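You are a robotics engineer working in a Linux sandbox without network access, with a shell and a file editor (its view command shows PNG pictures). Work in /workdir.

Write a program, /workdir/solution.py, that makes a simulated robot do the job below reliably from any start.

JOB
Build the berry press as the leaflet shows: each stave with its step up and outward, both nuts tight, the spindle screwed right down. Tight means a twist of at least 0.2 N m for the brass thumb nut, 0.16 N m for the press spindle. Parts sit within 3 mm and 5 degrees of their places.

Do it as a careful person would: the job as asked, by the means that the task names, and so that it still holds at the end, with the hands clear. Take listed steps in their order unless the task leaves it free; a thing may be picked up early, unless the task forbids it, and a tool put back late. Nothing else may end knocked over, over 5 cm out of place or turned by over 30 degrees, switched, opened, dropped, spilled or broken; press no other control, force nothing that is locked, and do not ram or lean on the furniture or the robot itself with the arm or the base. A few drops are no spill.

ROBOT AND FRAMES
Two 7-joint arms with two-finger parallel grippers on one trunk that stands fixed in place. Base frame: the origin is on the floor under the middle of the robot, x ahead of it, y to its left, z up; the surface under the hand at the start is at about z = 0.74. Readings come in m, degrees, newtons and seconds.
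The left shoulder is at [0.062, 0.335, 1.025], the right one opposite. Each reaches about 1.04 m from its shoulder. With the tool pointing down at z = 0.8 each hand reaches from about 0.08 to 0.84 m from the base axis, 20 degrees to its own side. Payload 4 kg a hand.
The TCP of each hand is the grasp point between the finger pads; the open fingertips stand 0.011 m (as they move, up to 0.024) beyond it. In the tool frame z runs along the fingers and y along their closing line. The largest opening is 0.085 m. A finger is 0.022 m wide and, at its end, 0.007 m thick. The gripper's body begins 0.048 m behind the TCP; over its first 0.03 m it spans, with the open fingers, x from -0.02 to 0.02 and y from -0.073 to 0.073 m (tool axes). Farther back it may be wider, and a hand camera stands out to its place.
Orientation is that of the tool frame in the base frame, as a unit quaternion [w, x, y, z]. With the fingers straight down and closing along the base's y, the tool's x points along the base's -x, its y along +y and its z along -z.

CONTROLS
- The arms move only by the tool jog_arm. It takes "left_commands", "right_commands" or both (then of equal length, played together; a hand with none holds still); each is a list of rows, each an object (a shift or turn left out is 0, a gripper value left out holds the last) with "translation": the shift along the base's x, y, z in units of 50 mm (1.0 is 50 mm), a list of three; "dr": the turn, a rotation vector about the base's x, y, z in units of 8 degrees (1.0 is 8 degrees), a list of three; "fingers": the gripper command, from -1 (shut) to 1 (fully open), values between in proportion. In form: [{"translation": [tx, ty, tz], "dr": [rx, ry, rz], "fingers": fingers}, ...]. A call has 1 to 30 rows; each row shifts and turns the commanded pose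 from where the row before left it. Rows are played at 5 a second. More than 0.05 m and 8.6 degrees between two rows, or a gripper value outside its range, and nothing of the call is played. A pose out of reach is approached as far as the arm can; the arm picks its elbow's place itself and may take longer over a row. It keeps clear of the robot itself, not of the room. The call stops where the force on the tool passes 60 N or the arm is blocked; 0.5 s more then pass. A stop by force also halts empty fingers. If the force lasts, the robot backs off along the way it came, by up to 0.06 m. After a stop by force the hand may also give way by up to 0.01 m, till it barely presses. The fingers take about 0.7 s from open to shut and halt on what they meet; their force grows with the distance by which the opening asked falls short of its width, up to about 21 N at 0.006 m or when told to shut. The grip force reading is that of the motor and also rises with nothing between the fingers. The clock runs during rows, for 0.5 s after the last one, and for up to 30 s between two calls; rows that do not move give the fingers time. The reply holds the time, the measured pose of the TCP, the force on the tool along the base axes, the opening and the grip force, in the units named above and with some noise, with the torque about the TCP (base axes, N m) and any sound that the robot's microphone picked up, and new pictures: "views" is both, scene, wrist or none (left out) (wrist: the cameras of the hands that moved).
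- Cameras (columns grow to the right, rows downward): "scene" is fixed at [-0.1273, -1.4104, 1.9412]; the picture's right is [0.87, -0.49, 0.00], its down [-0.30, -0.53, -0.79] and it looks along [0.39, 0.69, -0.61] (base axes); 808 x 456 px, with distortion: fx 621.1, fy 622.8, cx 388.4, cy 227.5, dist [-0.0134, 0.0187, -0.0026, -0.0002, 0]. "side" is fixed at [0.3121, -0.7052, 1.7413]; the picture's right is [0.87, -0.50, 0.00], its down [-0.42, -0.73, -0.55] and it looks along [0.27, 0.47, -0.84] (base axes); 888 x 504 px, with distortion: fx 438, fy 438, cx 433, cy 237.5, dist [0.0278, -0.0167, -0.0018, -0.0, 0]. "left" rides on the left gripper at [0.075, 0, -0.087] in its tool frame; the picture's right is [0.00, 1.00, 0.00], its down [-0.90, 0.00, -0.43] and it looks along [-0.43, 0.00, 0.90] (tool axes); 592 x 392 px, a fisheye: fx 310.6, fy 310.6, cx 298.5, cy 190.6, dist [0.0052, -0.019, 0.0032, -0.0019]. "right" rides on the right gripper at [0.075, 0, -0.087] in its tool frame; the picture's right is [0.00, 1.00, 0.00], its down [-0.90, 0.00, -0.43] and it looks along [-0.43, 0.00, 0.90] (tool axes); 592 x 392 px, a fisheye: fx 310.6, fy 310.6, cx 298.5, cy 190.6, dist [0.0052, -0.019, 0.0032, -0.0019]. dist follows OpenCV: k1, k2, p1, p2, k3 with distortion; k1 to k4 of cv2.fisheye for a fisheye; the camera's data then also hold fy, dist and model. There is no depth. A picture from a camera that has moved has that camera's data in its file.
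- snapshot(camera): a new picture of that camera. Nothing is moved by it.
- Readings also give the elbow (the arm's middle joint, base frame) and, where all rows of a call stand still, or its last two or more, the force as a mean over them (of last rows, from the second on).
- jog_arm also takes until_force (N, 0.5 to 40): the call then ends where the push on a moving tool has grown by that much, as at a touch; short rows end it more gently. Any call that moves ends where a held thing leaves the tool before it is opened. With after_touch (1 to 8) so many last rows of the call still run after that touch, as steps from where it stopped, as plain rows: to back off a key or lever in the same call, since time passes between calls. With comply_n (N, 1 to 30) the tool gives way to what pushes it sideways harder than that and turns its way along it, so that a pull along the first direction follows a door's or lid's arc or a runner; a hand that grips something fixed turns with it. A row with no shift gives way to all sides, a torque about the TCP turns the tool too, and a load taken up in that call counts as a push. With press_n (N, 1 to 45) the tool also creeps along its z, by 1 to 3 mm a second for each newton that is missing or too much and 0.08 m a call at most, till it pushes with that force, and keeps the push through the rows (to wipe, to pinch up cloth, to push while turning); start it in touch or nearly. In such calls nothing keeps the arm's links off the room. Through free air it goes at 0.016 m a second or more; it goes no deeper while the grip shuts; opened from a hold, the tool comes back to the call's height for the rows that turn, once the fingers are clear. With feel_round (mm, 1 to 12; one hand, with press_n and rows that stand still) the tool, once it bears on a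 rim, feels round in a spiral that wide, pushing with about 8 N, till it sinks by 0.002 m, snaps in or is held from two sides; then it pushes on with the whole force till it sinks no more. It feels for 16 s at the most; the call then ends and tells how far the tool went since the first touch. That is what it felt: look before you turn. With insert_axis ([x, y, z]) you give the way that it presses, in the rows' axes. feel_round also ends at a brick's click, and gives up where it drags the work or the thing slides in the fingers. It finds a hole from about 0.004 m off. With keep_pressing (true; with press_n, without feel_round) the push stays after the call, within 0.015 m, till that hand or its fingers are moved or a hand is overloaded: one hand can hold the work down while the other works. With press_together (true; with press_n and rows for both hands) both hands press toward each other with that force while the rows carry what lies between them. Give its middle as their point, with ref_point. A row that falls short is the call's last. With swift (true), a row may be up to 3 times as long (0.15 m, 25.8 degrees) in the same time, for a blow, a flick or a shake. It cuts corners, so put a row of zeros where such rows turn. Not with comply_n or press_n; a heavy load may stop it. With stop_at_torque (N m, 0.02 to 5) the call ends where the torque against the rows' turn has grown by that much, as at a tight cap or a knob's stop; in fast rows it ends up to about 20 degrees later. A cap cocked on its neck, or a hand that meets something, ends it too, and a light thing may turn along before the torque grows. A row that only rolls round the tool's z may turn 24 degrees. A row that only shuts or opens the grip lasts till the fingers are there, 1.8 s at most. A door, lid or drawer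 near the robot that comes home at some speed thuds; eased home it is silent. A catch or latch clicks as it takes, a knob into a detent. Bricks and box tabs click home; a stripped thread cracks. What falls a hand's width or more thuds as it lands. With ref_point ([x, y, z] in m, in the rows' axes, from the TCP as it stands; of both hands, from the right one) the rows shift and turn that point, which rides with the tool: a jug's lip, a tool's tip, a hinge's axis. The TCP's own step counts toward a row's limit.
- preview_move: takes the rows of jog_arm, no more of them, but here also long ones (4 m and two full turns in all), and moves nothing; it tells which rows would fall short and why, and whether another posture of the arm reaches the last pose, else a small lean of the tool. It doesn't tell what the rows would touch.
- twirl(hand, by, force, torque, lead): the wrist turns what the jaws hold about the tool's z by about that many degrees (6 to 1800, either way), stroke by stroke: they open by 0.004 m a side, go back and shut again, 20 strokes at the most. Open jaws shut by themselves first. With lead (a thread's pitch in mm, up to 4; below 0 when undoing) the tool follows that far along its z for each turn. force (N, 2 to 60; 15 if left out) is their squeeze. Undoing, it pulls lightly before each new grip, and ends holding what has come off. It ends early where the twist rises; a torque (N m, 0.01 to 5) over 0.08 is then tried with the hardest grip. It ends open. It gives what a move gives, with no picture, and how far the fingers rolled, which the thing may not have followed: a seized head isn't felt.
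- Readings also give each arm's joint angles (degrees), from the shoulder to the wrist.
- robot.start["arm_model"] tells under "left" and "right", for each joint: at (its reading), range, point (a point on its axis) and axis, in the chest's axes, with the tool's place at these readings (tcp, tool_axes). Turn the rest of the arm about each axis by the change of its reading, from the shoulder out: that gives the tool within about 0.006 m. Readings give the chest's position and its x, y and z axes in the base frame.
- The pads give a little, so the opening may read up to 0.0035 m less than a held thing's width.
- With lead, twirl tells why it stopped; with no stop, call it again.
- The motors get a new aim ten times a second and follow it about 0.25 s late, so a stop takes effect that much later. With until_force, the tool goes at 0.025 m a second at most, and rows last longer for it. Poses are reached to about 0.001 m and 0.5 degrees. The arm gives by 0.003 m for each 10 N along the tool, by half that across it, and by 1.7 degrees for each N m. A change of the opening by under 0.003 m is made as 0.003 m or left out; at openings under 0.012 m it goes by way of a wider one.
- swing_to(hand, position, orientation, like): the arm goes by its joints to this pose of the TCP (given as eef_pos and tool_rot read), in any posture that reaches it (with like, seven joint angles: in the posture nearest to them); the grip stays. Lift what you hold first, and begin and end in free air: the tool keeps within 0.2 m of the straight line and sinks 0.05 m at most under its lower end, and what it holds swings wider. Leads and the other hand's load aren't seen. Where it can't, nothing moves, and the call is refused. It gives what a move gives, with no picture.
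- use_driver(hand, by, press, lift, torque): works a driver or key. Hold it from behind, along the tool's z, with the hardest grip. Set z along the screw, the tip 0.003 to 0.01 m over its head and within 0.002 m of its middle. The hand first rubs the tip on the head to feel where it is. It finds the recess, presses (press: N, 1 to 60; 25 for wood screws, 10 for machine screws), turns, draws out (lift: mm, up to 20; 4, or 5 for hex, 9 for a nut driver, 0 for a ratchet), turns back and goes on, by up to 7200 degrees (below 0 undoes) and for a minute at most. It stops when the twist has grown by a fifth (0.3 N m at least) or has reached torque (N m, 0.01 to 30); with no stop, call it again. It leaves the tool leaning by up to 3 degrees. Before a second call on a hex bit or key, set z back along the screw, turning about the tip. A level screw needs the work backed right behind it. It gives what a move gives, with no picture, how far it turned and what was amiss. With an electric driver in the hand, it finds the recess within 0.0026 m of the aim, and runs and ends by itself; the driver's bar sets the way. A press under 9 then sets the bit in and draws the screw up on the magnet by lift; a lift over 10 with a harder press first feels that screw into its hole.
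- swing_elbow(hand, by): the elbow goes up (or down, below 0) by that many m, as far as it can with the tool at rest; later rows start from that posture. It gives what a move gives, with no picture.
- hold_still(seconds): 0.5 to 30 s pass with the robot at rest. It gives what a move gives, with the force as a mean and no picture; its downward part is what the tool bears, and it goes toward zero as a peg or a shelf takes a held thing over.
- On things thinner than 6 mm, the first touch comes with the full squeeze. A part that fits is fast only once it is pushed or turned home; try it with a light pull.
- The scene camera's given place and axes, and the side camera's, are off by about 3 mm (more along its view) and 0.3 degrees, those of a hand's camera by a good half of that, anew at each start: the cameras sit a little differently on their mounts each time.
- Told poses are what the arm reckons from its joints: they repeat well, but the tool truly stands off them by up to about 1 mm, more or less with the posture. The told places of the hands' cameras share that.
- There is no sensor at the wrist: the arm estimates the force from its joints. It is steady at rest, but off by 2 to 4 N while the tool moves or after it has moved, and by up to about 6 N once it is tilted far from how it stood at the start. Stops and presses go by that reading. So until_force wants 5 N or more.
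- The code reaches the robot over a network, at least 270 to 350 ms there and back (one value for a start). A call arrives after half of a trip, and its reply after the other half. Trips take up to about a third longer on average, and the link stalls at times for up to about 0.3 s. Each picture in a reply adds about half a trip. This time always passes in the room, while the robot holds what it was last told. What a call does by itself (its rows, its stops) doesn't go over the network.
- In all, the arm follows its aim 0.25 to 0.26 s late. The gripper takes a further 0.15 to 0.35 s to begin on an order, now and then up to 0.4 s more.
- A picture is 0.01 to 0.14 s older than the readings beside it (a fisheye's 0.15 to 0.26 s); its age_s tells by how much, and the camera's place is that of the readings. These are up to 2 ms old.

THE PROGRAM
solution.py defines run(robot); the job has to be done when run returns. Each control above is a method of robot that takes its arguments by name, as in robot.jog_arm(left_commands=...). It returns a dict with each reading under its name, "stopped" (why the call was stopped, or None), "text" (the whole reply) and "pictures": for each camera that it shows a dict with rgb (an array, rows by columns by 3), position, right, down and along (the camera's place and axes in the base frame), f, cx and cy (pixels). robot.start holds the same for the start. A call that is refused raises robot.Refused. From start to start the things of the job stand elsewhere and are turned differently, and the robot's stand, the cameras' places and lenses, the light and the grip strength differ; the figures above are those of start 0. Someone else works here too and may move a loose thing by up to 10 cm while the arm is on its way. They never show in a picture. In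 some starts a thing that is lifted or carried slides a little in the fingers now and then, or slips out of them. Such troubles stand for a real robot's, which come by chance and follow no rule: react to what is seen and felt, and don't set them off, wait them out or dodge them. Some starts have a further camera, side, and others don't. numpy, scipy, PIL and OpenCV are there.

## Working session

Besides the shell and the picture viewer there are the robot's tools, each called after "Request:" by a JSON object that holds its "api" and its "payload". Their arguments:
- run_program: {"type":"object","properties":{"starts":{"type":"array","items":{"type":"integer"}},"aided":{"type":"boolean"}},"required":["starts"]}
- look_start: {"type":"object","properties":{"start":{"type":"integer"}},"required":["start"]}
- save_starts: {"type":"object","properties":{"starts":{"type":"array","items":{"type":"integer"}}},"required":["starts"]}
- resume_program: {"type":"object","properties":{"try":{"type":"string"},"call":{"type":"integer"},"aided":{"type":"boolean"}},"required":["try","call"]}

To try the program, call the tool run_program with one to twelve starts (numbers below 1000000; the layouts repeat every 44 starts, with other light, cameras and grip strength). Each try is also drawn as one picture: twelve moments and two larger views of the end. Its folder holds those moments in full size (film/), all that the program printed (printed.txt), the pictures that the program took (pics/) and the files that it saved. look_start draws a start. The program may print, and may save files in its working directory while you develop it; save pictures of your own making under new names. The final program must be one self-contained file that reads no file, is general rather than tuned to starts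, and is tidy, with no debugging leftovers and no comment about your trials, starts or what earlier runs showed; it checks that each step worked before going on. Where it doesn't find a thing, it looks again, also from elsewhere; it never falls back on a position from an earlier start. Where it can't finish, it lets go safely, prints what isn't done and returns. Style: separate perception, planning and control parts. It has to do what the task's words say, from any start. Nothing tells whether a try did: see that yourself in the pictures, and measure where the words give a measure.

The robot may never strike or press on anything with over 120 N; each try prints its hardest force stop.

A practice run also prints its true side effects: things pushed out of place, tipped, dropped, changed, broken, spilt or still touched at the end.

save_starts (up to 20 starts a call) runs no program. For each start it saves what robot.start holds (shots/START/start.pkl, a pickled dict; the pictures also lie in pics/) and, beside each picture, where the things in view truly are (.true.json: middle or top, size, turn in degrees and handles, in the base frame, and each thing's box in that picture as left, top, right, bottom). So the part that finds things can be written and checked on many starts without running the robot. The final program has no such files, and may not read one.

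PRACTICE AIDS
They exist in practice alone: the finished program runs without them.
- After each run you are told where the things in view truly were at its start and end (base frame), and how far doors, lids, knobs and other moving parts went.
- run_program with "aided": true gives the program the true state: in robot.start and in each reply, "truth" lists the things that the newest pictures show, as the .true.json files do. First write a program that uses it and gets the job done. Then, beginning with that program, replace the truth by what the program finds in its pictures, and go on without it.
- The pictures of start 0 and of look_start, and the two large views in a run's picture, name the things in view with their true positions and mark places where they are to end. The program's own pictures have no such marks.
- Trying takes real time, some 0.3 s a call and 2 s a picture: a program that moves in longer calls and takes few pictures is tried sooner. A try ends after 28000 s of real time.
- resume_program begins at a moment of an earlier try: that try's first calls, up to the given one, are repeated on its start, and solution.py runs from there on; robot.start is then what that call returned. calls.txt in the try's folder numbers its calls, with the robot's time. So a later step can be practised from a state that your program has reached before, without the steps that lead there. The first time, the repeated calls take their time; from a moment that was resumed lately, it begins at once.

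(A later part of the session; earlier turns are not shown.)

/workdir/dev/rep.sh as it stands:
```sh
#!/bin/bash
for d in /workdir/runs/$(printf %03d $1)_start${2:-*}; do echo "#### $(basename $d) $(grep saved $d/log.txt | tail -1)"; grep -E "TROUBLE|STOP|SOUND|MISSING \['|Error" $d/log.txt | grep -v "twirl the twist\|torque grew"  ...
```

```bash
cd /workdir; python3 dev/errs.py 070 14 15 17 18 19 20 27 2>&1 | cut -c1-200; N=12 W=200 dev/rep.sh 070
```

```text
_start63 14 pan(-1.0 0.5|1.0) hoop(-2.0 -1.0|0) staves(-1.2 0.2|1.9)
_start63 15 pan(-1.0 0.5|1.0) hoop(-2.0 -1.0|0) stamp(-0.0 -1.0|0) staves(-1.2 0.2|1.9)
_start63 17 pan(-1.0 0.5|1.0) hoop(-2.0 -1.0|0) stamp(-0.0 -1.0|0) staves(-1.2 0.3|1.9)
_start63 18 pan(1.0 -0.3|0.0) hoop(-0.0 -1.0|0) stamp(2.0 -1.0|0) staves(0.3 0.1|1.0)
_start63 19 pan(1.0 0.4|1.0) hoop(0.0 0.0|0) stamp(2.0 -1.0|0) staves(0.5 0.4|1.6)
_start63 20 pan(1.0 0.4|1.0) hoop(0.0 0.0|0) stamp(1.0 -0.0|0) staves(0.4 0.4|1.6)
_start63 27 pan(1.0 0.7|0.0) hoop(-0.0 -1.0|0) stamp(0.0 0.0|0) staves(0.3 0.3|1.6)
_start71 14 pan(0.0 0.0|0.0) hoop(-1.0 0.0|0) staves(-0.3 0.3|1.4)
_start71 15 pan(0.0 0.0|0.0) hoop(-1.0 0.0|0) stamp(-1.0 0.0|0) staves(-0.3 0.3|1.4)
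_start71 17 pan(0.0 0.0|0.0) hoop(-1.0 0.0|0) stamp(-1.0 0.0|0) staves(-0.4 0.4|1.4)
_start71 18 pan(0.0 0.0|0.0) hoop(-1.0 0.0|0) stamp(-1.0 0.0|0) staves(-0.4 0.4|1.4)
_start71 19 pan(0.0 0.0|0.0) hoop(-1.0 0.0|0) stamp(-1.0 0.0|0) staves(-0.4 0.4|1.4)
_start71 20 pan(0.0 0.0|0.0) hoop(-1.0 0.0|0) stamp(-1.0 0.0|0) staves(-0.4 0.4|1.4)
_start71 27 pan(0.0 1.0|0.0) hoop(-1.0 1.0|0) stamp(-1.0 0.0|0) staves(-0.4 0.6|1.4)
_start75 14 pan(-1.0 0.0|-1.0) hoop(-3.0 -1.9|0) staves(-1.4 -0.4|2.4)
_start75 15 pan(-1.0 0.0|-1.0) hoop(-3.0 -0.9|0) stamp(-1.0 -1.0|0) staves(-1.4 -0.4|2.4)
_start75 17 pan(-1.0 0.0|-1.0) hoop(-3.0 -0.9|0) stamp(-1.0 -1.0|0) staves(-1.2 -0.4|2.4)
_start75 18 pan(0.0 0.7|0.0) hoop(-1.0 -1.0|0) stamp(1.0 -0.0|0) staves(0.0 0.2|0.8)
_start75 19 pan(0.0 0.7|0.0) hoop(1.0 -0.0|0) stamp(0.0 0.0|0) staves(0.0 0.2|0.9)
_start75 20 pan(0.0 0.7|0.0) hoop(1.0 -0.0|0) stamp(0.0 0.0|0) staves(0.0 0.2|0.9)
_start75 27 pan(1.0 0.7|0.0) hoop(1.0 -0.0|0) stamp(1.0 -0.0|0) staves(0.7 0.2|1.4)
#### 056_start10 [1204] saved 24 clock 2461.2 real 1320
[827] TROUBLE the post 2 does not go all the way down  go fit_post insert bottom_out
[954] TROUBLE the nut 1 is not seen where it was < start_nut obtain take reach_for measure
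#### 056_start11 [525] saved 12 clock 1068.1 real 588
[50] TROUBLE the fingers met something on the way to the beam < go place_base set_aside take reach_for
[157] TROUBLE there is no free way for the hand < obtain use park travel route
[295] STOP jog_arm stopped in row 11 (right hand): the held thing left the tool
[295] SOUND ['heard: thud']
[295] TROUBLE the right hand stopped in row 11 (right hand): the held thing left the tool < fit_stave seat line_up travel move
[322] survey  MISSING ['stave 2']
[525] TROUBLE no loose stave has been found  go fit_stave nearest
[551] survey  MISSING ['stave 2']
[551] TROUBLE no loose stave has been found  go fit_stave nearest
[580] survey  MISSING ['stave 2']
[580] TROUBLE no loose stave has been found  go fit_stave nearest
[608] survey  MISSING ['stave 2']
#### 056_start12 [375] saved 13 clock 727.6 real 447
[452] TROUBLE the hoop does not go all the way down  go fit_hoop drop_in
[479] TROUBLE no hand can move the hoop < go fit_hoop obtain set_aside plan_move
[507] TROUBLE no hand can move the hoop < go fit_hoop obtain set_aside plan_move
[535] TROUBLE no hand can move the hoop < go fit_hoop obtain set_aside plan_move
[562] TROUBLE no hand can move the hoop < go fit_hoop obtain set_aside plan_move
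[589] TROUBLE no hand can move the hoop < go fit_hoop obtain set_aside plan_move
[617] TROUBLE no hand can move the hoop < go fit_hoop obtain set_aside plan_move
[644] TROUBLE no hand can move the hoop < go fit_hoop obtain set_aside plan_move
[644] TROUBLE it failed 8 times 
#### 056_start15 [651] saved 20 clock 1409.5 real 797
[679] TROUBLE the nut 2 is not seen on its thread  go start_nut measure_on_thread
[706] survey  MISSING ['nut 2']
[706] TROUBLE no loose nut has been found  go start_nut nearest
[733] survey  MISSING ['nut 2']
[733] TROUBLE no loose nut has been found  go start_nut nearest
[761] survey  MISSING ['nut 2']
[761] TROUBLE no loose nut has been found  go start_nut nearest
[788] survey  MISSING ['nut 2']
[788] TROUBLE no loose nut has been found  go start_nut nearest
[815] survey  MISSING ['nut 2']
[815] TROUBLE no loose nut has been found  go start_nut nearest
[843] survey  MISSING ['nut 2']
#### 056_start20 [823] saved 24 clock 1958.6 real 1129
[47] TROUBLE the beam is not seen where it was < place_base set_aside take reach_for measure
#### 056_start22 [566] saved 8 clock 1079.8 real 592
[56] STOP jog_arm stopped in row 6 (left hand): the held thing left the tool
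[56] SOUND ['heard: thud']
[56] TROUBLE the left hand stopped in row 6 (left hand): the held thing left the tool < place_base set_aside set_down travel move
[353] TROUBLE the stave 5 does not go into its place  go fit_stave seat
[578] STOP jog_arm stopped in row 9 (right hand): the held thing left the tool
[578] SOUND ['heard: thud, thud']
[578] TROUBLE the right hand stopped in row 9 (right hand): the held thing left the tool < obtain set_aside set_down travel move
[608] TROUBLE the stave 10 is not seen where it was < obtain set_aside take reach_for measure
[638] TROUBLE the stave 10 is not seen where it was < obtain set_aside take reach_for measure
[696] STOP jog_arm stopped in row 15 (right hand): the held thing left the tool
[696] SOUND ['heard: thud']
[696] TROUBLE the right hand stopped in row 15 (right hand): the held thing left the tool < fit_stave seat line_up travel move
#### 056_start27 [493] saved 12 clock 1000.5 real 583
[156] STOP jog_arm stopped in row 12 (right hand): the held thing left the tool
[156] SOUND ['heard: thud']
[156] TROUBLE the right hand stopped in row 12 (right hand): the held thing left the tool < fit_stave seat line_up travel move
[183] survey  MISSING ['stave 5']
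[353] STOP jog_arm stopped in row 17 (right hand): the held thing left the tool
[353] SOUND ['heard: thud']
[353] TROUBLE the right hand stopped in row 17 (right hand): the held thing left the tool < fit_stave seat line_up travel move
[380] survey  MISSING ['stave 9']
[493] TROUBLE no loose stave has been found  go fit_stave nearest
[521] survey  MISSING ['stave 9']
[521] TROUBLE no loose stave has been found  go fit_stave nearest
[548] survey  MISSING ['stave 9']
#### 056_start30 [670] saved 18 clock 1248.7 real 669
[715] TROUBLE the nut 1 is not seen on its thread  go start_nut measure_on_thread
[742] survey  MISSING ['nut 1']
[776] SOUND ['heard: thud']
[777] SOUND ['heard: thud, thud']
[778] TROUBLE the nut 2 is not seen on its thread  go start_nut measure_on_thread
[805] survey  MISSING ['nut 1', 'nut 2']
[805] TROUBLE no loose nut has been found  go start_nut nearest
[833] survey  MISSING ['nut 1', 'nut 2']
[833] TROUBLE no loose nut has been found  go start_nut nearest
[860] survey  MISSING ['nut 1', 'nut 2']
[860] TROUBLE no loose nut has been found  go start_nut nearest
[887] survey  MISSING ['nut 1', 'nut 2']
#### 056_start4 [82] saved 1 clock 211.4 real 231
[88] TROUBLE the base is not seen where it was < go fit_pan insert obtain measure
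[120] TROUBLE the base is not seen where it was < go fit_pan insert obtain measure
[152] TROUBLE the base is not seen where it was < go fit_pan insert obtain measure
[184] TROUBLE the base is not seen where it was < go fit_pan insert obtain measure
[215] TROUBLE the base is not seen where it was < go fit_pan insert obtain measure
[247] TROUBLE the base is not seen where it was < go fit_pan insert obtain measure
[279] TROUBLE the base is not seen where it was < go fit_pan insert obtain measure
[311] TROUBLE the base is not seen where it was < go fit_pan insert obtain measure
[311] TROUBLE it failed 8 times 
#### 056_start6 [906] saved 22 clock 1959.8 real 1109
[555] TROUBLE the stave 6 does not go into its place  go fit_stave seat
[916] TROUBLE the left hand falls short of its aim < obtain take reach_for travel move
[955] TROUBLE the left hand falls short of its aim < obtain take reach_for travel move
[994] TROUBLE the left hand falls short of its aim < obtain take reach_for travel move
[1031] TROUBLE the left hand falls short of its aim < obtain take reach_for travel move
[1069] TROUBLE the left hand falls short of its aim < obtain take reach_for travel move
[1108] TROUBLE the left hand falls short of its aim < obtain take reach_for travel move
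[1145] TROUBLE the left hand falls short of its aim < obtain take reach_for travel move
[1183] TROUBLE the left hand falls short of its aim < obtain take reach_for travel move
[1183] TROUBLE it failed 8 times 
#### 056_start7 [1275] saved 24 clock 2619.0 real 1418
[726] TROUBLE the post 1 does not go into its place  go fit_post insert seat
[879] TROUBLE the post 1 does not go into its place  go fit_post insert seat
#### 056_start8 [380] saved 13 clock 779.7 real 482
[91] STOP jog_arm stopped in row 3 (left hand): the held thing left the tool
[91] TROUBLE the left hand stopped in row 3 (left hand): the held thing left the tool < fit_pan insert obtain take move
[442] TROUBLE the hoop does not go all the way down  go fit_hoop drop_in
[469] TROUBLE no hand can move the hoop < go fit_hoop obtain set_aside plan_move
[496] TROUBLE no hand can move the hoop < go fit_hoop obtain set_aside plan_move
[523] TROUBLE no hand can move the hoop < go fit_hoop obtain set_aside plan_move
[550] TROUBLE no hand can move the hoop < go fit_hoop obtain set_aside plan_move
[578] TROUBLE no hand can move the hoop < go fit_hoop obtain set_aside plan_move
[605] TROUBLE no hand can move the hoop < go fit_hoop obtain set_aside plan_move
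[632] TROUBLE no hand can move the hoop < go fit_hoop obtain set_aside plan_move
[632] TROUBLE it failed 8 times 
```

View /workdir/runs/070_start71/film.png

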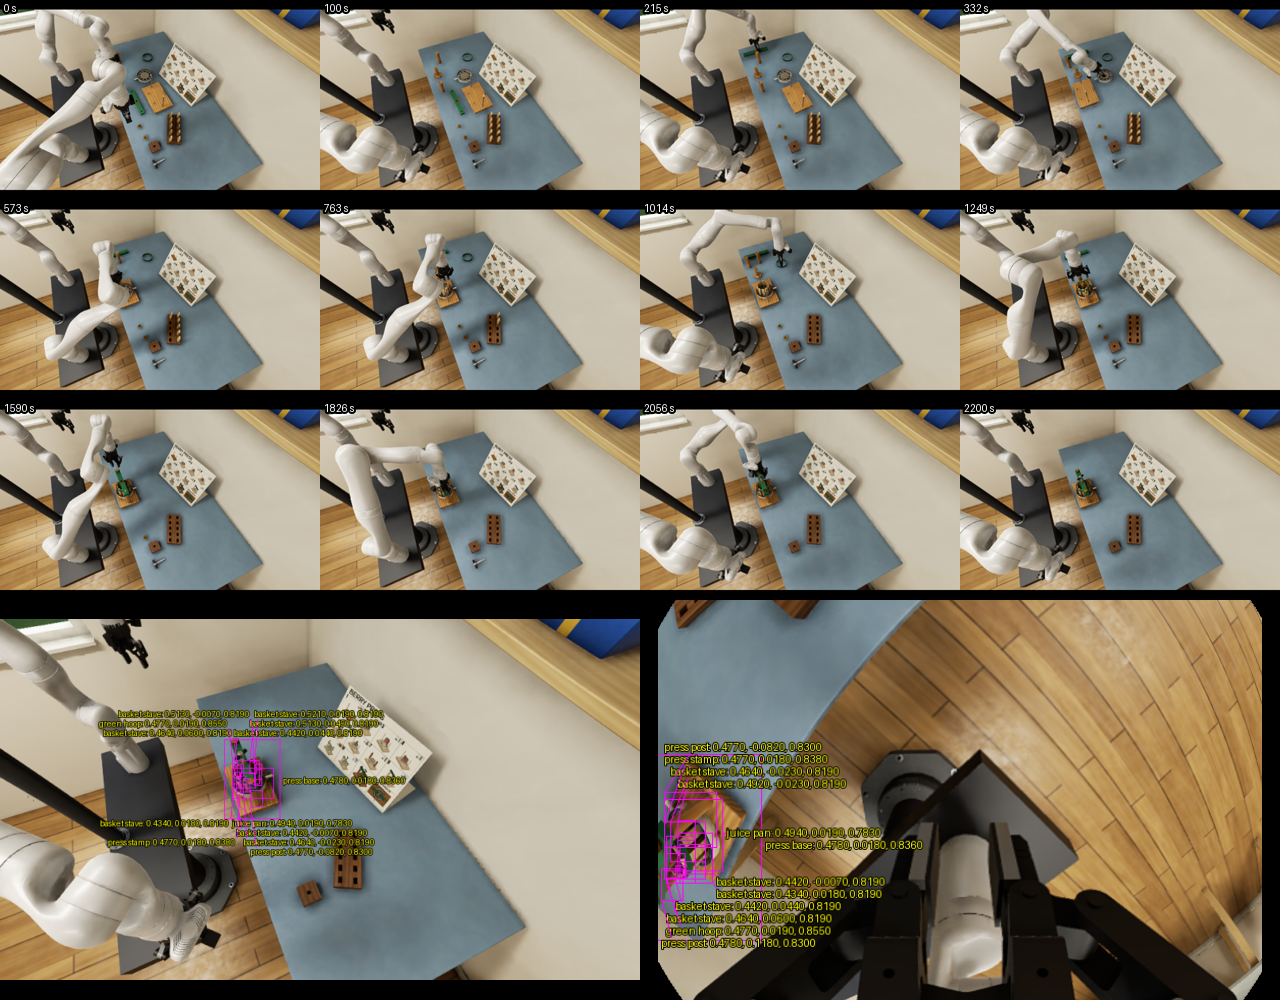

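```bash
cd /workdir; cp -r src /tmp/src_070; N=12 W=200 dev/rep.sh 70; cat src/a_geometry.py src/b_shapes.py
```

```text
#### 070_start63 [1184] saved 27 clock 2591.1 real 1477
[296] STOP jog_arm stopped in row 9 (right hand): the held thing left the tool
[296] TROUBLE the right hand stopped in row 9 (right hand): the held thing left the tool < fit_stave seat line_up travel move
[322] survey  MISSING ['stave 1']
[973] TROUBLE the right hand falls short of its aim < obtain take reach_for travel move
[1001] survey  MISSING ['spindle']
#### 070_start71 [907] saved 27 clock 2187.0 real 1226
[442] STOP jog_arm stopped in row 7 (left hand): the held thing left the tool
[442] TROUBLE the left hand stopped in row 7 (left hand): the held thing left the tool < seat <lambda> line_up travel move
[469] survey  MISSING ['hoop']
#### 070_start75 [904] saved 27 clock 2072.0 real 1181
"""Builds the berry press shown on the leaflet.

The file has five parts: geometry (frames, solids, the parts' shapes), perception,
planning, control, and the job's steps. Lengths are in m, angles in degrees, and
poses are 4 x 4 matrices in the base frame.
"""
import contextlib
import copy
import functools
import itertools
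import math

import cv2
import numpy as np
from scipy.optimize import least_squares
from scipy.spatial import cKDTree
from scipy.spatial.transform import Rotation

# =====================================================================================
# Geometry
# =====================================================================================

UP = np.array([0.0, 0.0, 1.0])


class Trouble(Exception):
    """A step did not work out."""


class NoWay(Trouble):
    """No plan was found, so nothing has moved."""


def frame(position=(0, 0, 0), yaw=0.0):
    c, s = math.cos(math.radians(yaw)), math.sin(math.radians(yaw))
    x, y, z = position
    return np.array([[c, -s, 0, x], [s, c, 0, y], [0, 0, 1, z], [0, 0, 0, 1.0]])


def turned(rotation_vector):
    pose = np.eye(4)
    pose[:3, :3] = cv2.Rodrigues(np.radians(np.array(rotation_vector, float)))[0]
    return pose


def shifted(pose, by):
    return frame(by) @ pose


def raised(pose, by):
    return shifted(pose, (0, 0, by))


def inverse(pose):
    return np.linalg.inv(pose)


def apply(pose, points):
    return np.asarray(points, float) @ pose[:3, :3].T + pose[:3, 3]


def backed(pose, by):
    """The tool drawn back along its own axis."""
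    return pose @ frame((0, 0, -by))


def place_of(pose):
    return pose[:3, 3].copy()


def yaw_of(pose):
    return math.degrees(math.atan2(pose[1, 0], pose[0, 0]))


def tilt_of(pose):
    return math.degrees(math.acos(np.clip(pose[2, 2], -1, 1)))


def rotation_between(start, end):
    return Rotation.from_matrix(end[:3, :3] @ start[:3, :3].T).as_rotvec(degrees=True)


def gap(a, b):
    """Level distance between two poses."""
    return math.hypot(a[0, 3] - b[0, 3], a[1, 3] - b[1, 3])


def wrap(angle, period=360.0):
    return (angle + period / 2) % period - period / 2


def heading(yaw):
    return np.array([math.cos(math.radians(yaw)), math.sin(math.radians(yaw)), 0.0])


def bearing(vector):
    return math.degrees(math.atan2(vector[1], vector[0]))


def unit(vectors):
    return vectors / np.maximum(np.linalg.norm(vectors, axis=-1, keepdims=True), 1e-12)


def ring(radius, z, count, first=0.0):
    angles = np.radians(first) + np.arange(count) * 2 * np.pi / count
    return np.stack([radius * np.cos(angles), radius * np.sin(angles), np.full(count, z)], axis=1)


def steps(low, high, spacing):
    return np.linspace(low, high, max(2, int(math.ceil((high - low) / spacing)) + 1))


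def ramp(values, low, high):
    return np.clip((values - low) / (high - low), 0, 1)


def inset(corners, points):
    """How far inside a convex polygon the points lie, seen from above."""
    middle, depths = corners.mean(axis=0), []
    for a, b in zip(corners, np.roll(corners, 1, axis=0)):
        normal = unit(np.array([a[1] - b[1], b[0] - a[0]]))
        depths.append((points[..., :2] - a) @ normal * np.sign((middle - a) @ normal))
    return np.min(depths, axis=0)


def blend(start, end, share):
    """A pose on the way between two upright ones."""
    return frame(place_of(start) + share * (place_of(end) - place_of(start)),
                 yaw_of(start) + share * wrap(yaw_of(end) - yaw_of(start)))


def _slab(origin, direction, half):
    direction = np.where(np.abs(direction) < 1e-12, 1e-12, direction)
    a, b = (-half - origin) / direction, (half - origin) / direction
    return np.minimum(a, b), np.maximum(a, b)


def _barrel(origin, direction, radius):
    a = np.maximum(direction[:, 0] ** 2 + direction[:, 1] ** 2, 1e-18)
    b = direction[:, :2] @ origin[:2]
    root = np.sqrt(np.maximum(b * b - a * (origin[:2] @ origin[:2] - radius ** 2), 0))
    return (-b - root) / a, (-b + root) / a


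class Box:
    """A cuboid between bounds along the axes of `pose`, which is given in its part's frame."""

    def __init__(self, xs, ys, zs, paint=None, pose=np.eye(4)):
        bounds = np.array([xs, ys, zs], float)
        self.half = np.abs(bounds[:, 1] - bounds[:, 0]) / 2
        self.pose = pose @ frame(bounds.mean(axis=1))
        self.paint = paint

    def distance(self, points):
        over = np.abs(points) - self.half
        return np.linalg.norm(np.maximum(over, 0), axis=-1) + np.minimum(over.max(axis=-1), 0)

    def entry(self, origin, directions):
        """Multiples of `directions` at which rays enter; inf where they miss."""
        near, far = _slab(origin, directions, self.half)
        near, far = near.max(axis=1), far.min(axis=1)
        return np.where((near < far) & (far > 0), near, np.inf)

    @functools.lru_cache(maxsize=2000)
    def surface(self, spacing):
        axes = [steps(-h, h, spacing) for h in self.half]
        points = np.stack(np.meshgrid(*axes), axis=-1).reshape(-1, 3)
        return points[(np.abs(points) >= self.half - 1e-9).any(axis=1)]

    def outline(self, eye, spacing):
        """Points on the silhouette, its direction there, and the way into the solid."""
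        rows = []
        axes = np.eye(3)
        for face, side in itertools.permutations(range(3), 2):
            along = 3 - face - side
            for sign in (-1, 1):
                if abs(eye[face]) <= self.half[face] or sign * eye[side] > self.half[side]:
                    continue
                corner = axes[face] * self.half[face] * np.sign(eye[face]) + axes[side] * self.half[side] * sign
                reach = self.half[along] - min(0.0015, 0.4 * self.half[along])
                rows += [(corner + axes[along] * t, axes[along], -sign * axes[side])
                         for t in steps(-reach, reach, spacing)]
        return np.array(rows).reshape(-1, 3, 3)


class Tube:
    """A cylinder along the z of `pose`, hollow if it has a bore (a radius)."""

    def __init__(self, radius, zs, paint=None, bore=0.0, pose=np.eye(4)):
        self.radius, self.bore, self.paint = radius, bore, paint
        self.half = np.array([radius, radius, abs(zs[1] - zs[0]) / 2])
        self.pose = pose @ frame((0, 0, (zs[0] + zs[1]) / 2))

    def distance(self, points):
        r = np.hypot(points[..., 0], points[..., 1])
        across = np.maximum(r - self.radius, self.bore - r) if self.bore else r - self.radius
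        over = np.abs(points[..., 2]) - self.half[2]
        return np.hypot(np.maximum(across, 0), np.maximum(over, 0)) + np.minimum(np.maximum(across, over), 0)

    def entry(self, origin, directions):
        near, far = _slab(origin[2], directions[:, 2], self.half[2])
        a, b = _barrel(origin, directions, self.radius)
        near, far = np.maximum(near, a), np.minimum(far, b)
        if self.bore:
            a, b = _barrel(origin, directions, self.bore)
            near = np.where((a < near) & (near < b), b, near)
        return np.where((near < far) & (far > 0), near, np.inf)

    @functools.lru_cache(maxsize=2000)
    def surface(self, spacing):
        radii = steps(self.bore, self.radius, spacing)
        heights = steps(-self.half[2], self.half[2], spacing)
        circles = {(r, z) for r in radii for z in (heights[0], heights[-1])} | {(self.radius, z) for z in heights}
        return np.vstack([ring(r, z, max(1 if r == 0 else 6, int(2 * np.pi * r / spacing)))
                          for r, z in sorted(circles)])

    def outline(self, eye, spacing):
        rows = []
        level = math.hypot(eye[0], eye[1])
        for z in (-self.half[2], self.half[2]):
            cap_seen = eye[2] * np.sign(z) > self.half[2]
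            for radius, sense in ((self.radius, 1), (self.bore, -1)):
                if radius == 0 or (sense < 0 and not cap_seen):
                    continue
                for out in ring(1.0, 0.0, max(16, int(2 * np.pi * radius / spacing))):
                    wall_seen = sense * (out @ eye - radius) > 0
                    point, tangent = radius * out + z * UP, np.array([-out[1], out[0], 0.0])
                    if cap_seen and (not wall_seen or (sense < 0 and self.bore < 0.01)):
                        rows.append((point, tangent, -sense * out))
                    elif wall_seen and not cap_seen:
                        rows.append((point, tangent, -np.sign(z) * UP))
        if level > self.radius:
            spread = math.degrees(math.acos(self.radius / level))
            for out in (heading(bearing(eye) + spread), heading(bearing(eye) - spread)):
                rows += [(self.radius * out + z * UP, UP, -out)
                         for z in 0.85 * steps(-self.half[2], self.half[2], spacing)]
        return np.array(rows).reshape(-1, 3, 3)


class Thing:
    """Solids at a pose."""

    def __init__(self, kind, pose, solids=None):
        self.kind, self.pose = kind, pose
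        self.solids = SHAPES[kind] if solids is None else solids

    def at(self, pose):
        return Thing(self.kind, pose, self.solids)

    def distance(self, points):
        return np.min([s.distance(apply(inverse(self.pose @ s.pose), points)) for s in self.solids], axis=0)

    def entries(self, eye, directions):
        """One row for each solid: where the rays from `eye` enter it."""
        rows = []
        for solid in self.solids:
            back = inverse(self.pose @ solid.pose)
            rows.append(solid.entry(apply(back, eye), directions @ back[:3, :3].T))
        return np.array(rows)

    def surface(self, spacing=0.008):
        return np.vstack([apply(self.pose @ s.pose, s.surface(spacing)) for s in self.solids])


def joined(main, *more):
    """Several things as one, at the pose of the first."""
    solids = list(main.solids)
    for thing in more:
        for solid in map(copy.copy, thing.solids):
            solid.pose = inverse(main.pose) @ thing.pose @ solid.pose
            solids.append(solid)
    return Thing(main.kind, main.pose, solids)


# Each part's origin lies in the middle of its underside. The x axis points to the base's two
# close pins, along the pan's spout, to the side of a stave that has the step, and along the beam.
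TABLE_Z = 0.74
BASE_TOP, PIN_HEIGHT = 0.028, 0.012
ROD_Y, THREAD_TOP, ROD_TOP = 0.1, 0.181, 0.192
PAN_RADIUS, PAN_WALL, PAN_HEIGHT, PAN_PLATE = 0.066, 0.004, 0.03, 0.022
SLOT_RADIUS, SLOT_FLOOR = 0.044, 0.004
STAVE_STEP, STAVE_LENGTH, TAB_MIDDLE = 0.075, 0.095, -0.0025
HOOP_RADIUS, HOOP_WALL, HOOP_HEIGHT = 0.0505, 0.004, 0.016
STAMP_HEIGHT = 0.097
POST_HEIGHT = 0.124
BEAM_HEIGHT = 0.022
NUT_HEIGHT, NUT_COLLAR = 0.015, 0.005
BLOCK_HEIGHT = 0.036
SHAFT_LENGTH, BAR_Z, BAR_LENGTH, SPINDLE_LENGTH = 0.06, 0.0695, 0.055, 0.079

PINS = [(0.0706, -0.0135), (0.0706, 0.0135), (-0.051, -0.051), (-0.051, 0.051)]
PAN_HOLES = np.vstack([ring(r, PAN_PLATE, n, 90) for r, n in ((0.0084, 6), (0.0175, 12), (0.0266, 18))])
PAN_SLOTS = [frame(yaw=36 * k) @ frame((SLOT_RADIUS, 0, SLOT_FLOOR)) for k in range(10)]
RACK_SLOTS = [frame((x, y, 0.005)) for x in (0.026, -0.026) for y in (-0.084, -0.042, 0, 0.042, 0.084)]
ALONG_X = turned((0, 90, 0))
ALONG_Y = turned((-90, 0, 0))
SPOUT = Tube(0.0055, (PAN_RADIUS, 0.098), "white", pose=frame((0, 0, 0.012)) @ ALONG_X)

SHAPES = {
    "base": [Box((-0.08, 0.08), (-0.125, 0.125), (0.004, BASE_TOP - 0.0035), "wood")]
    + [Tube(0.004, (BASE_TOP, ROD_TOP - 0.001), "steel", pose=frame((0, y, 0))) for y in (-ROD_Y, ROD_Y)]
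    + [Tube(0.004, (BASE_TOP, BASE_TOP + PIN_HEIGHT), pose=frame((x, y, 0))) for x, y in PINS]
    + [Box((-0.0765, 0.0765), (-0.1215, 0.1215), (0.02, BASE_TOP))],
    "pan": [Tube(PAN_RADIUS, (0, PAN_HEIGHT), "enamel", bore=PAN_RADIUS - PAN_WALL),
            Tube(0.053, (0, PAN_PLATE)), Tube(PAN_RADIUS - PAN_WALL, (0, 0.003)), SPOUT],
    "stave": [Box((-0.006, 0.006), (-0.01, 0.01), (0, STAVE_STEP), "pale"),
              Box((-0.006, 0.001), (-0.01, 0.01), (STAVE_STEP, STAVE_LENGTH - 0.003), "pale"),
              Box((-0.006, -0.002), (-0.01, 0.01), (STAVE_LENGTH - 0.003, STAVE_LENGTH), "pale")],
    "hoop": [Tube(HOOP_RADIUS, (0, HOOP_HEIGHT), "green", bore=HOOP_RADIUS - HOOP_WALL)],
    "stamp": [Tube(0.036, (0, 0.012), "wood"), Tube(0.014, (0.012, STAMP_HEIGHT), "wood")],
    "post": [Tube(0.015, (0, POST_HEIGHT), "wood", bore=0.005)],
    "beam": [Box((-0.12, 0.12), (-0.0168, 0.0168), (0, BEAM_HEIGHT), "green")],
    "nut": [Tube(0.013, (NUT_COLLAR, NUT_HEIGHT), "brass"), Tube(0.008, (0, NUT_COLLAR), "collar")],
    "spindle": [Tube(0.006, (0, SHAFT_LENGTH), "steel"), Tube(0.0095, (SHAFT_LENGTH, SPINDLE_LENGTH), "steel"),
                Tube(0.0068, (-BAR_LENGTH / 2, BAR_LENGTH / 2), "black", pose=frame((0, 0, BAR_Z)) @ ALONG_Y)],
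    "rack": [Box((-0.047, 0.047), (-0.106, 0.106), (0, 0.022), "dark")],
    "block": [Box((-0.0315, 0.0315), (-0.0315, 0.0315), (0, BLOCK_HEIGHT), "dark")],
    "leaflet": [Box((0, 0.3), (-0.21, 0.21), (-0.003, 0), "white", pose=turned((0, -60.5, 0))),
                Box((0.15, 0.152), (-0.21, 0.21), (0, 0.26)), Box((0, 0.18), (-0.21, 0.21), (0, 0.002))],
}


def middle_of(thing):
    points = thing.at(np.eye(4)).surface()
    return apply(thing.pose, (points.min(axis=0) + points.max(axis=0)) / 2)


def at_rest(kind, tilt, roll=0):
    """A part rolled about its z axis, tipped toward x and set on something level with its middle over the origin."""
    thing = Thing(kind, turned((0, tilt, 0)) @ frame(yaw=roll))
    return shifted(thing.pose, -np.array([*middle_of(thing)[:2], thing.surface()[:, 2].min()]))


# How each kind can rest on something level; the usual way comes first.
REST_POSES = {kind: [np.eye(4)] for kind in SHAPES}
REST_POSES["stave"] += [at_rest("stave", 90, roll) for roll in (0, 90, 180, 270)]
REST_POSES["post"] += [at_rest("post", 90)]
REST_POSES["stamp"] += [at_rest("stamp", 104.5), at_rest("stamp", 180)]
REST_POSES["beam"] += [at_rest("beam", 90), at_rest("beam", 90, 90), at_rest("beam", 180)]
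REST_POSES["nut"] += [at_rest("nut", 45), at_rest("nut", 90), at_rest("nut", 180)]
REST_POSES["spindle"] = [frame((-0.04, 0, 0.006)) @ turned((0, 86.7, 0))]

STAVE_FACES = [Box((0.001, 0.006), (-0.01, 0.01), (STAVE_STEP, STAVE_STEP + 0.0001), "ledge"),
               Box((0.006, 0.0061), (-0.01, 0.01), (0, STAVE_STEP), "front"),
               Box((-0.0061, -0.006), (-0.01, 0.01), (0, STAVE_LENGTH), "back")]
BUSH = Tube(0.012, (BEAM_HEIGHT, BEAM_HEIGHT + 0.0001), "brass", bore=0.0063)
BUSH_RIM = Tube(0.012, (BEAM_HEIGHT, BEAM_HEIGHT + 0.0001), "brass")
STAMP_CAP = Tube(0.014, (STAMP_HEIGHT - 0.0001, STAMP_HEIGHT), "brass")
NUT_FACES = [Tube(0.0123, (NUT_HEIGHT - 0.0001, NUT_HEIGHT), "top", bore=0.005),
             Tube(0.0123, (NUT_COLLAR, NUT_COLLAR + 0.0001), "underside"), Tube(0.0077, (0, 0.0001), "end", bore=0.0045)]
TELLTALES = {"stave": STAVE_FACES, "beam": [BUSH], "nut": NUT_FACES}
BEAM_HOLES = np.array([(-ROD_Y, 0, 0), (ROD_Y, 0, 0)])
RODS = [frame((0, y, 0)) for y in (ROD_Y, -ROD_Y)]
ON_BASE = frame((0, 0, BASE_TOP))
NUT_PITCH, SPINDLE_PITCH = 0.00125, 0.005
MAX_OPENING = 0.085


def with_telltales(thing):
    """A part with the marks that tell which way round it is."""
    return Thing(thing.kind, thing.pose, SHAPES[thing.kind] + TELLTALES.get(thing.kind, []))


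def filled_rack(pose, marks=()):
    return joined(Thing("rack", pose), *(Thing("stave", pose @ slot, [*SHAPES["stave"], *marks]) for slot in RACK_SLOTS))


def turns_of(pose, kind):
    """The poses in which a part looks and works just as at `pose`."""
    yaws = {"pan": (0,), "stave": (0,), "beam": (0, 180)}.get(kind, range(0, 360, 30))
    return [pose @ frame(yaw=yaw) for yaw in yaws]


def fingertip(opening):
    """How far the fingertips stand beyond the TCP; they swing forward as they shut."""
    return math.sqrt(0.0575 ** 2 - (opening / 2 - 0.0057) ** 2) - 0.033


def gripper(pose, opening):
    return Thing("gripper", pose, gripper_solids(round(opening, 3)))


@functools.lru_cache(maxsize=None)
def gripper_solids(opening):
    """The hand in its tool frame; the first nine solids are those that its camera sees."""
    def link(start, end, half_width):
        dy, dz = end[0] - start[0], end[1] - start[1]
        place = frame((0, *start)) @ turned((-math.degrees(math.atan2(dy, dz)), 0, 0))
        return Box((-half_width, half_width), (-0.006, 0.006), (-0.005, math.hypot(dy, dz) + 0.005), pose=place)

    tip, pad = fingertip(opening), opening / 2
    crank = 0.8 * (1 - opening / MAX_OPENING)
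    knuckle = (0.0306 + 0.0315 * math.cos(crank) + 0.0041 * math.sin(crank),
               -0.0835 + 0.0315 * math.sin(crank) - 0.0041 * math.cos(crank))
    solids = []
    for s in (-1, 1):
        solids += [Box((-0.011, 0.011), (s * pad, s * (pad + 0.0075)), (tip - 0.04, tip)),
                   link((s * 0.0132, -0.0775), (s * (pad + 0.0075), tip - 0.0445), 0.0195),
                   link((s * (pad + 0.0075), tip - 0.0445), (s * (pad + 0.0255), tip - 0.051), 0.0135),
                   link((s * knuckle[0], knuckle[1]), (s * (pad + 0.0255), tip - 0.051), 0.0145)]
    solids += [Box((-0.02, 0.02), (-0.04, 0.04), (-0.1, -0.066)),
               Tube(0.0385, (-0.145, -0.095)),
               Box((-0.058, -0.03), (-0.018, 0.018), (-0.118, -0.08)),
               Box((0.062, 0.098), (-0.016, 0.016), (-0.115, -0.081)),
               Box((0.03, 0.077), (-0.046, 0.046), (-0.162, -0.14)),
               Tube(0.047, (-0.35, -0.145))]
    return solids
```

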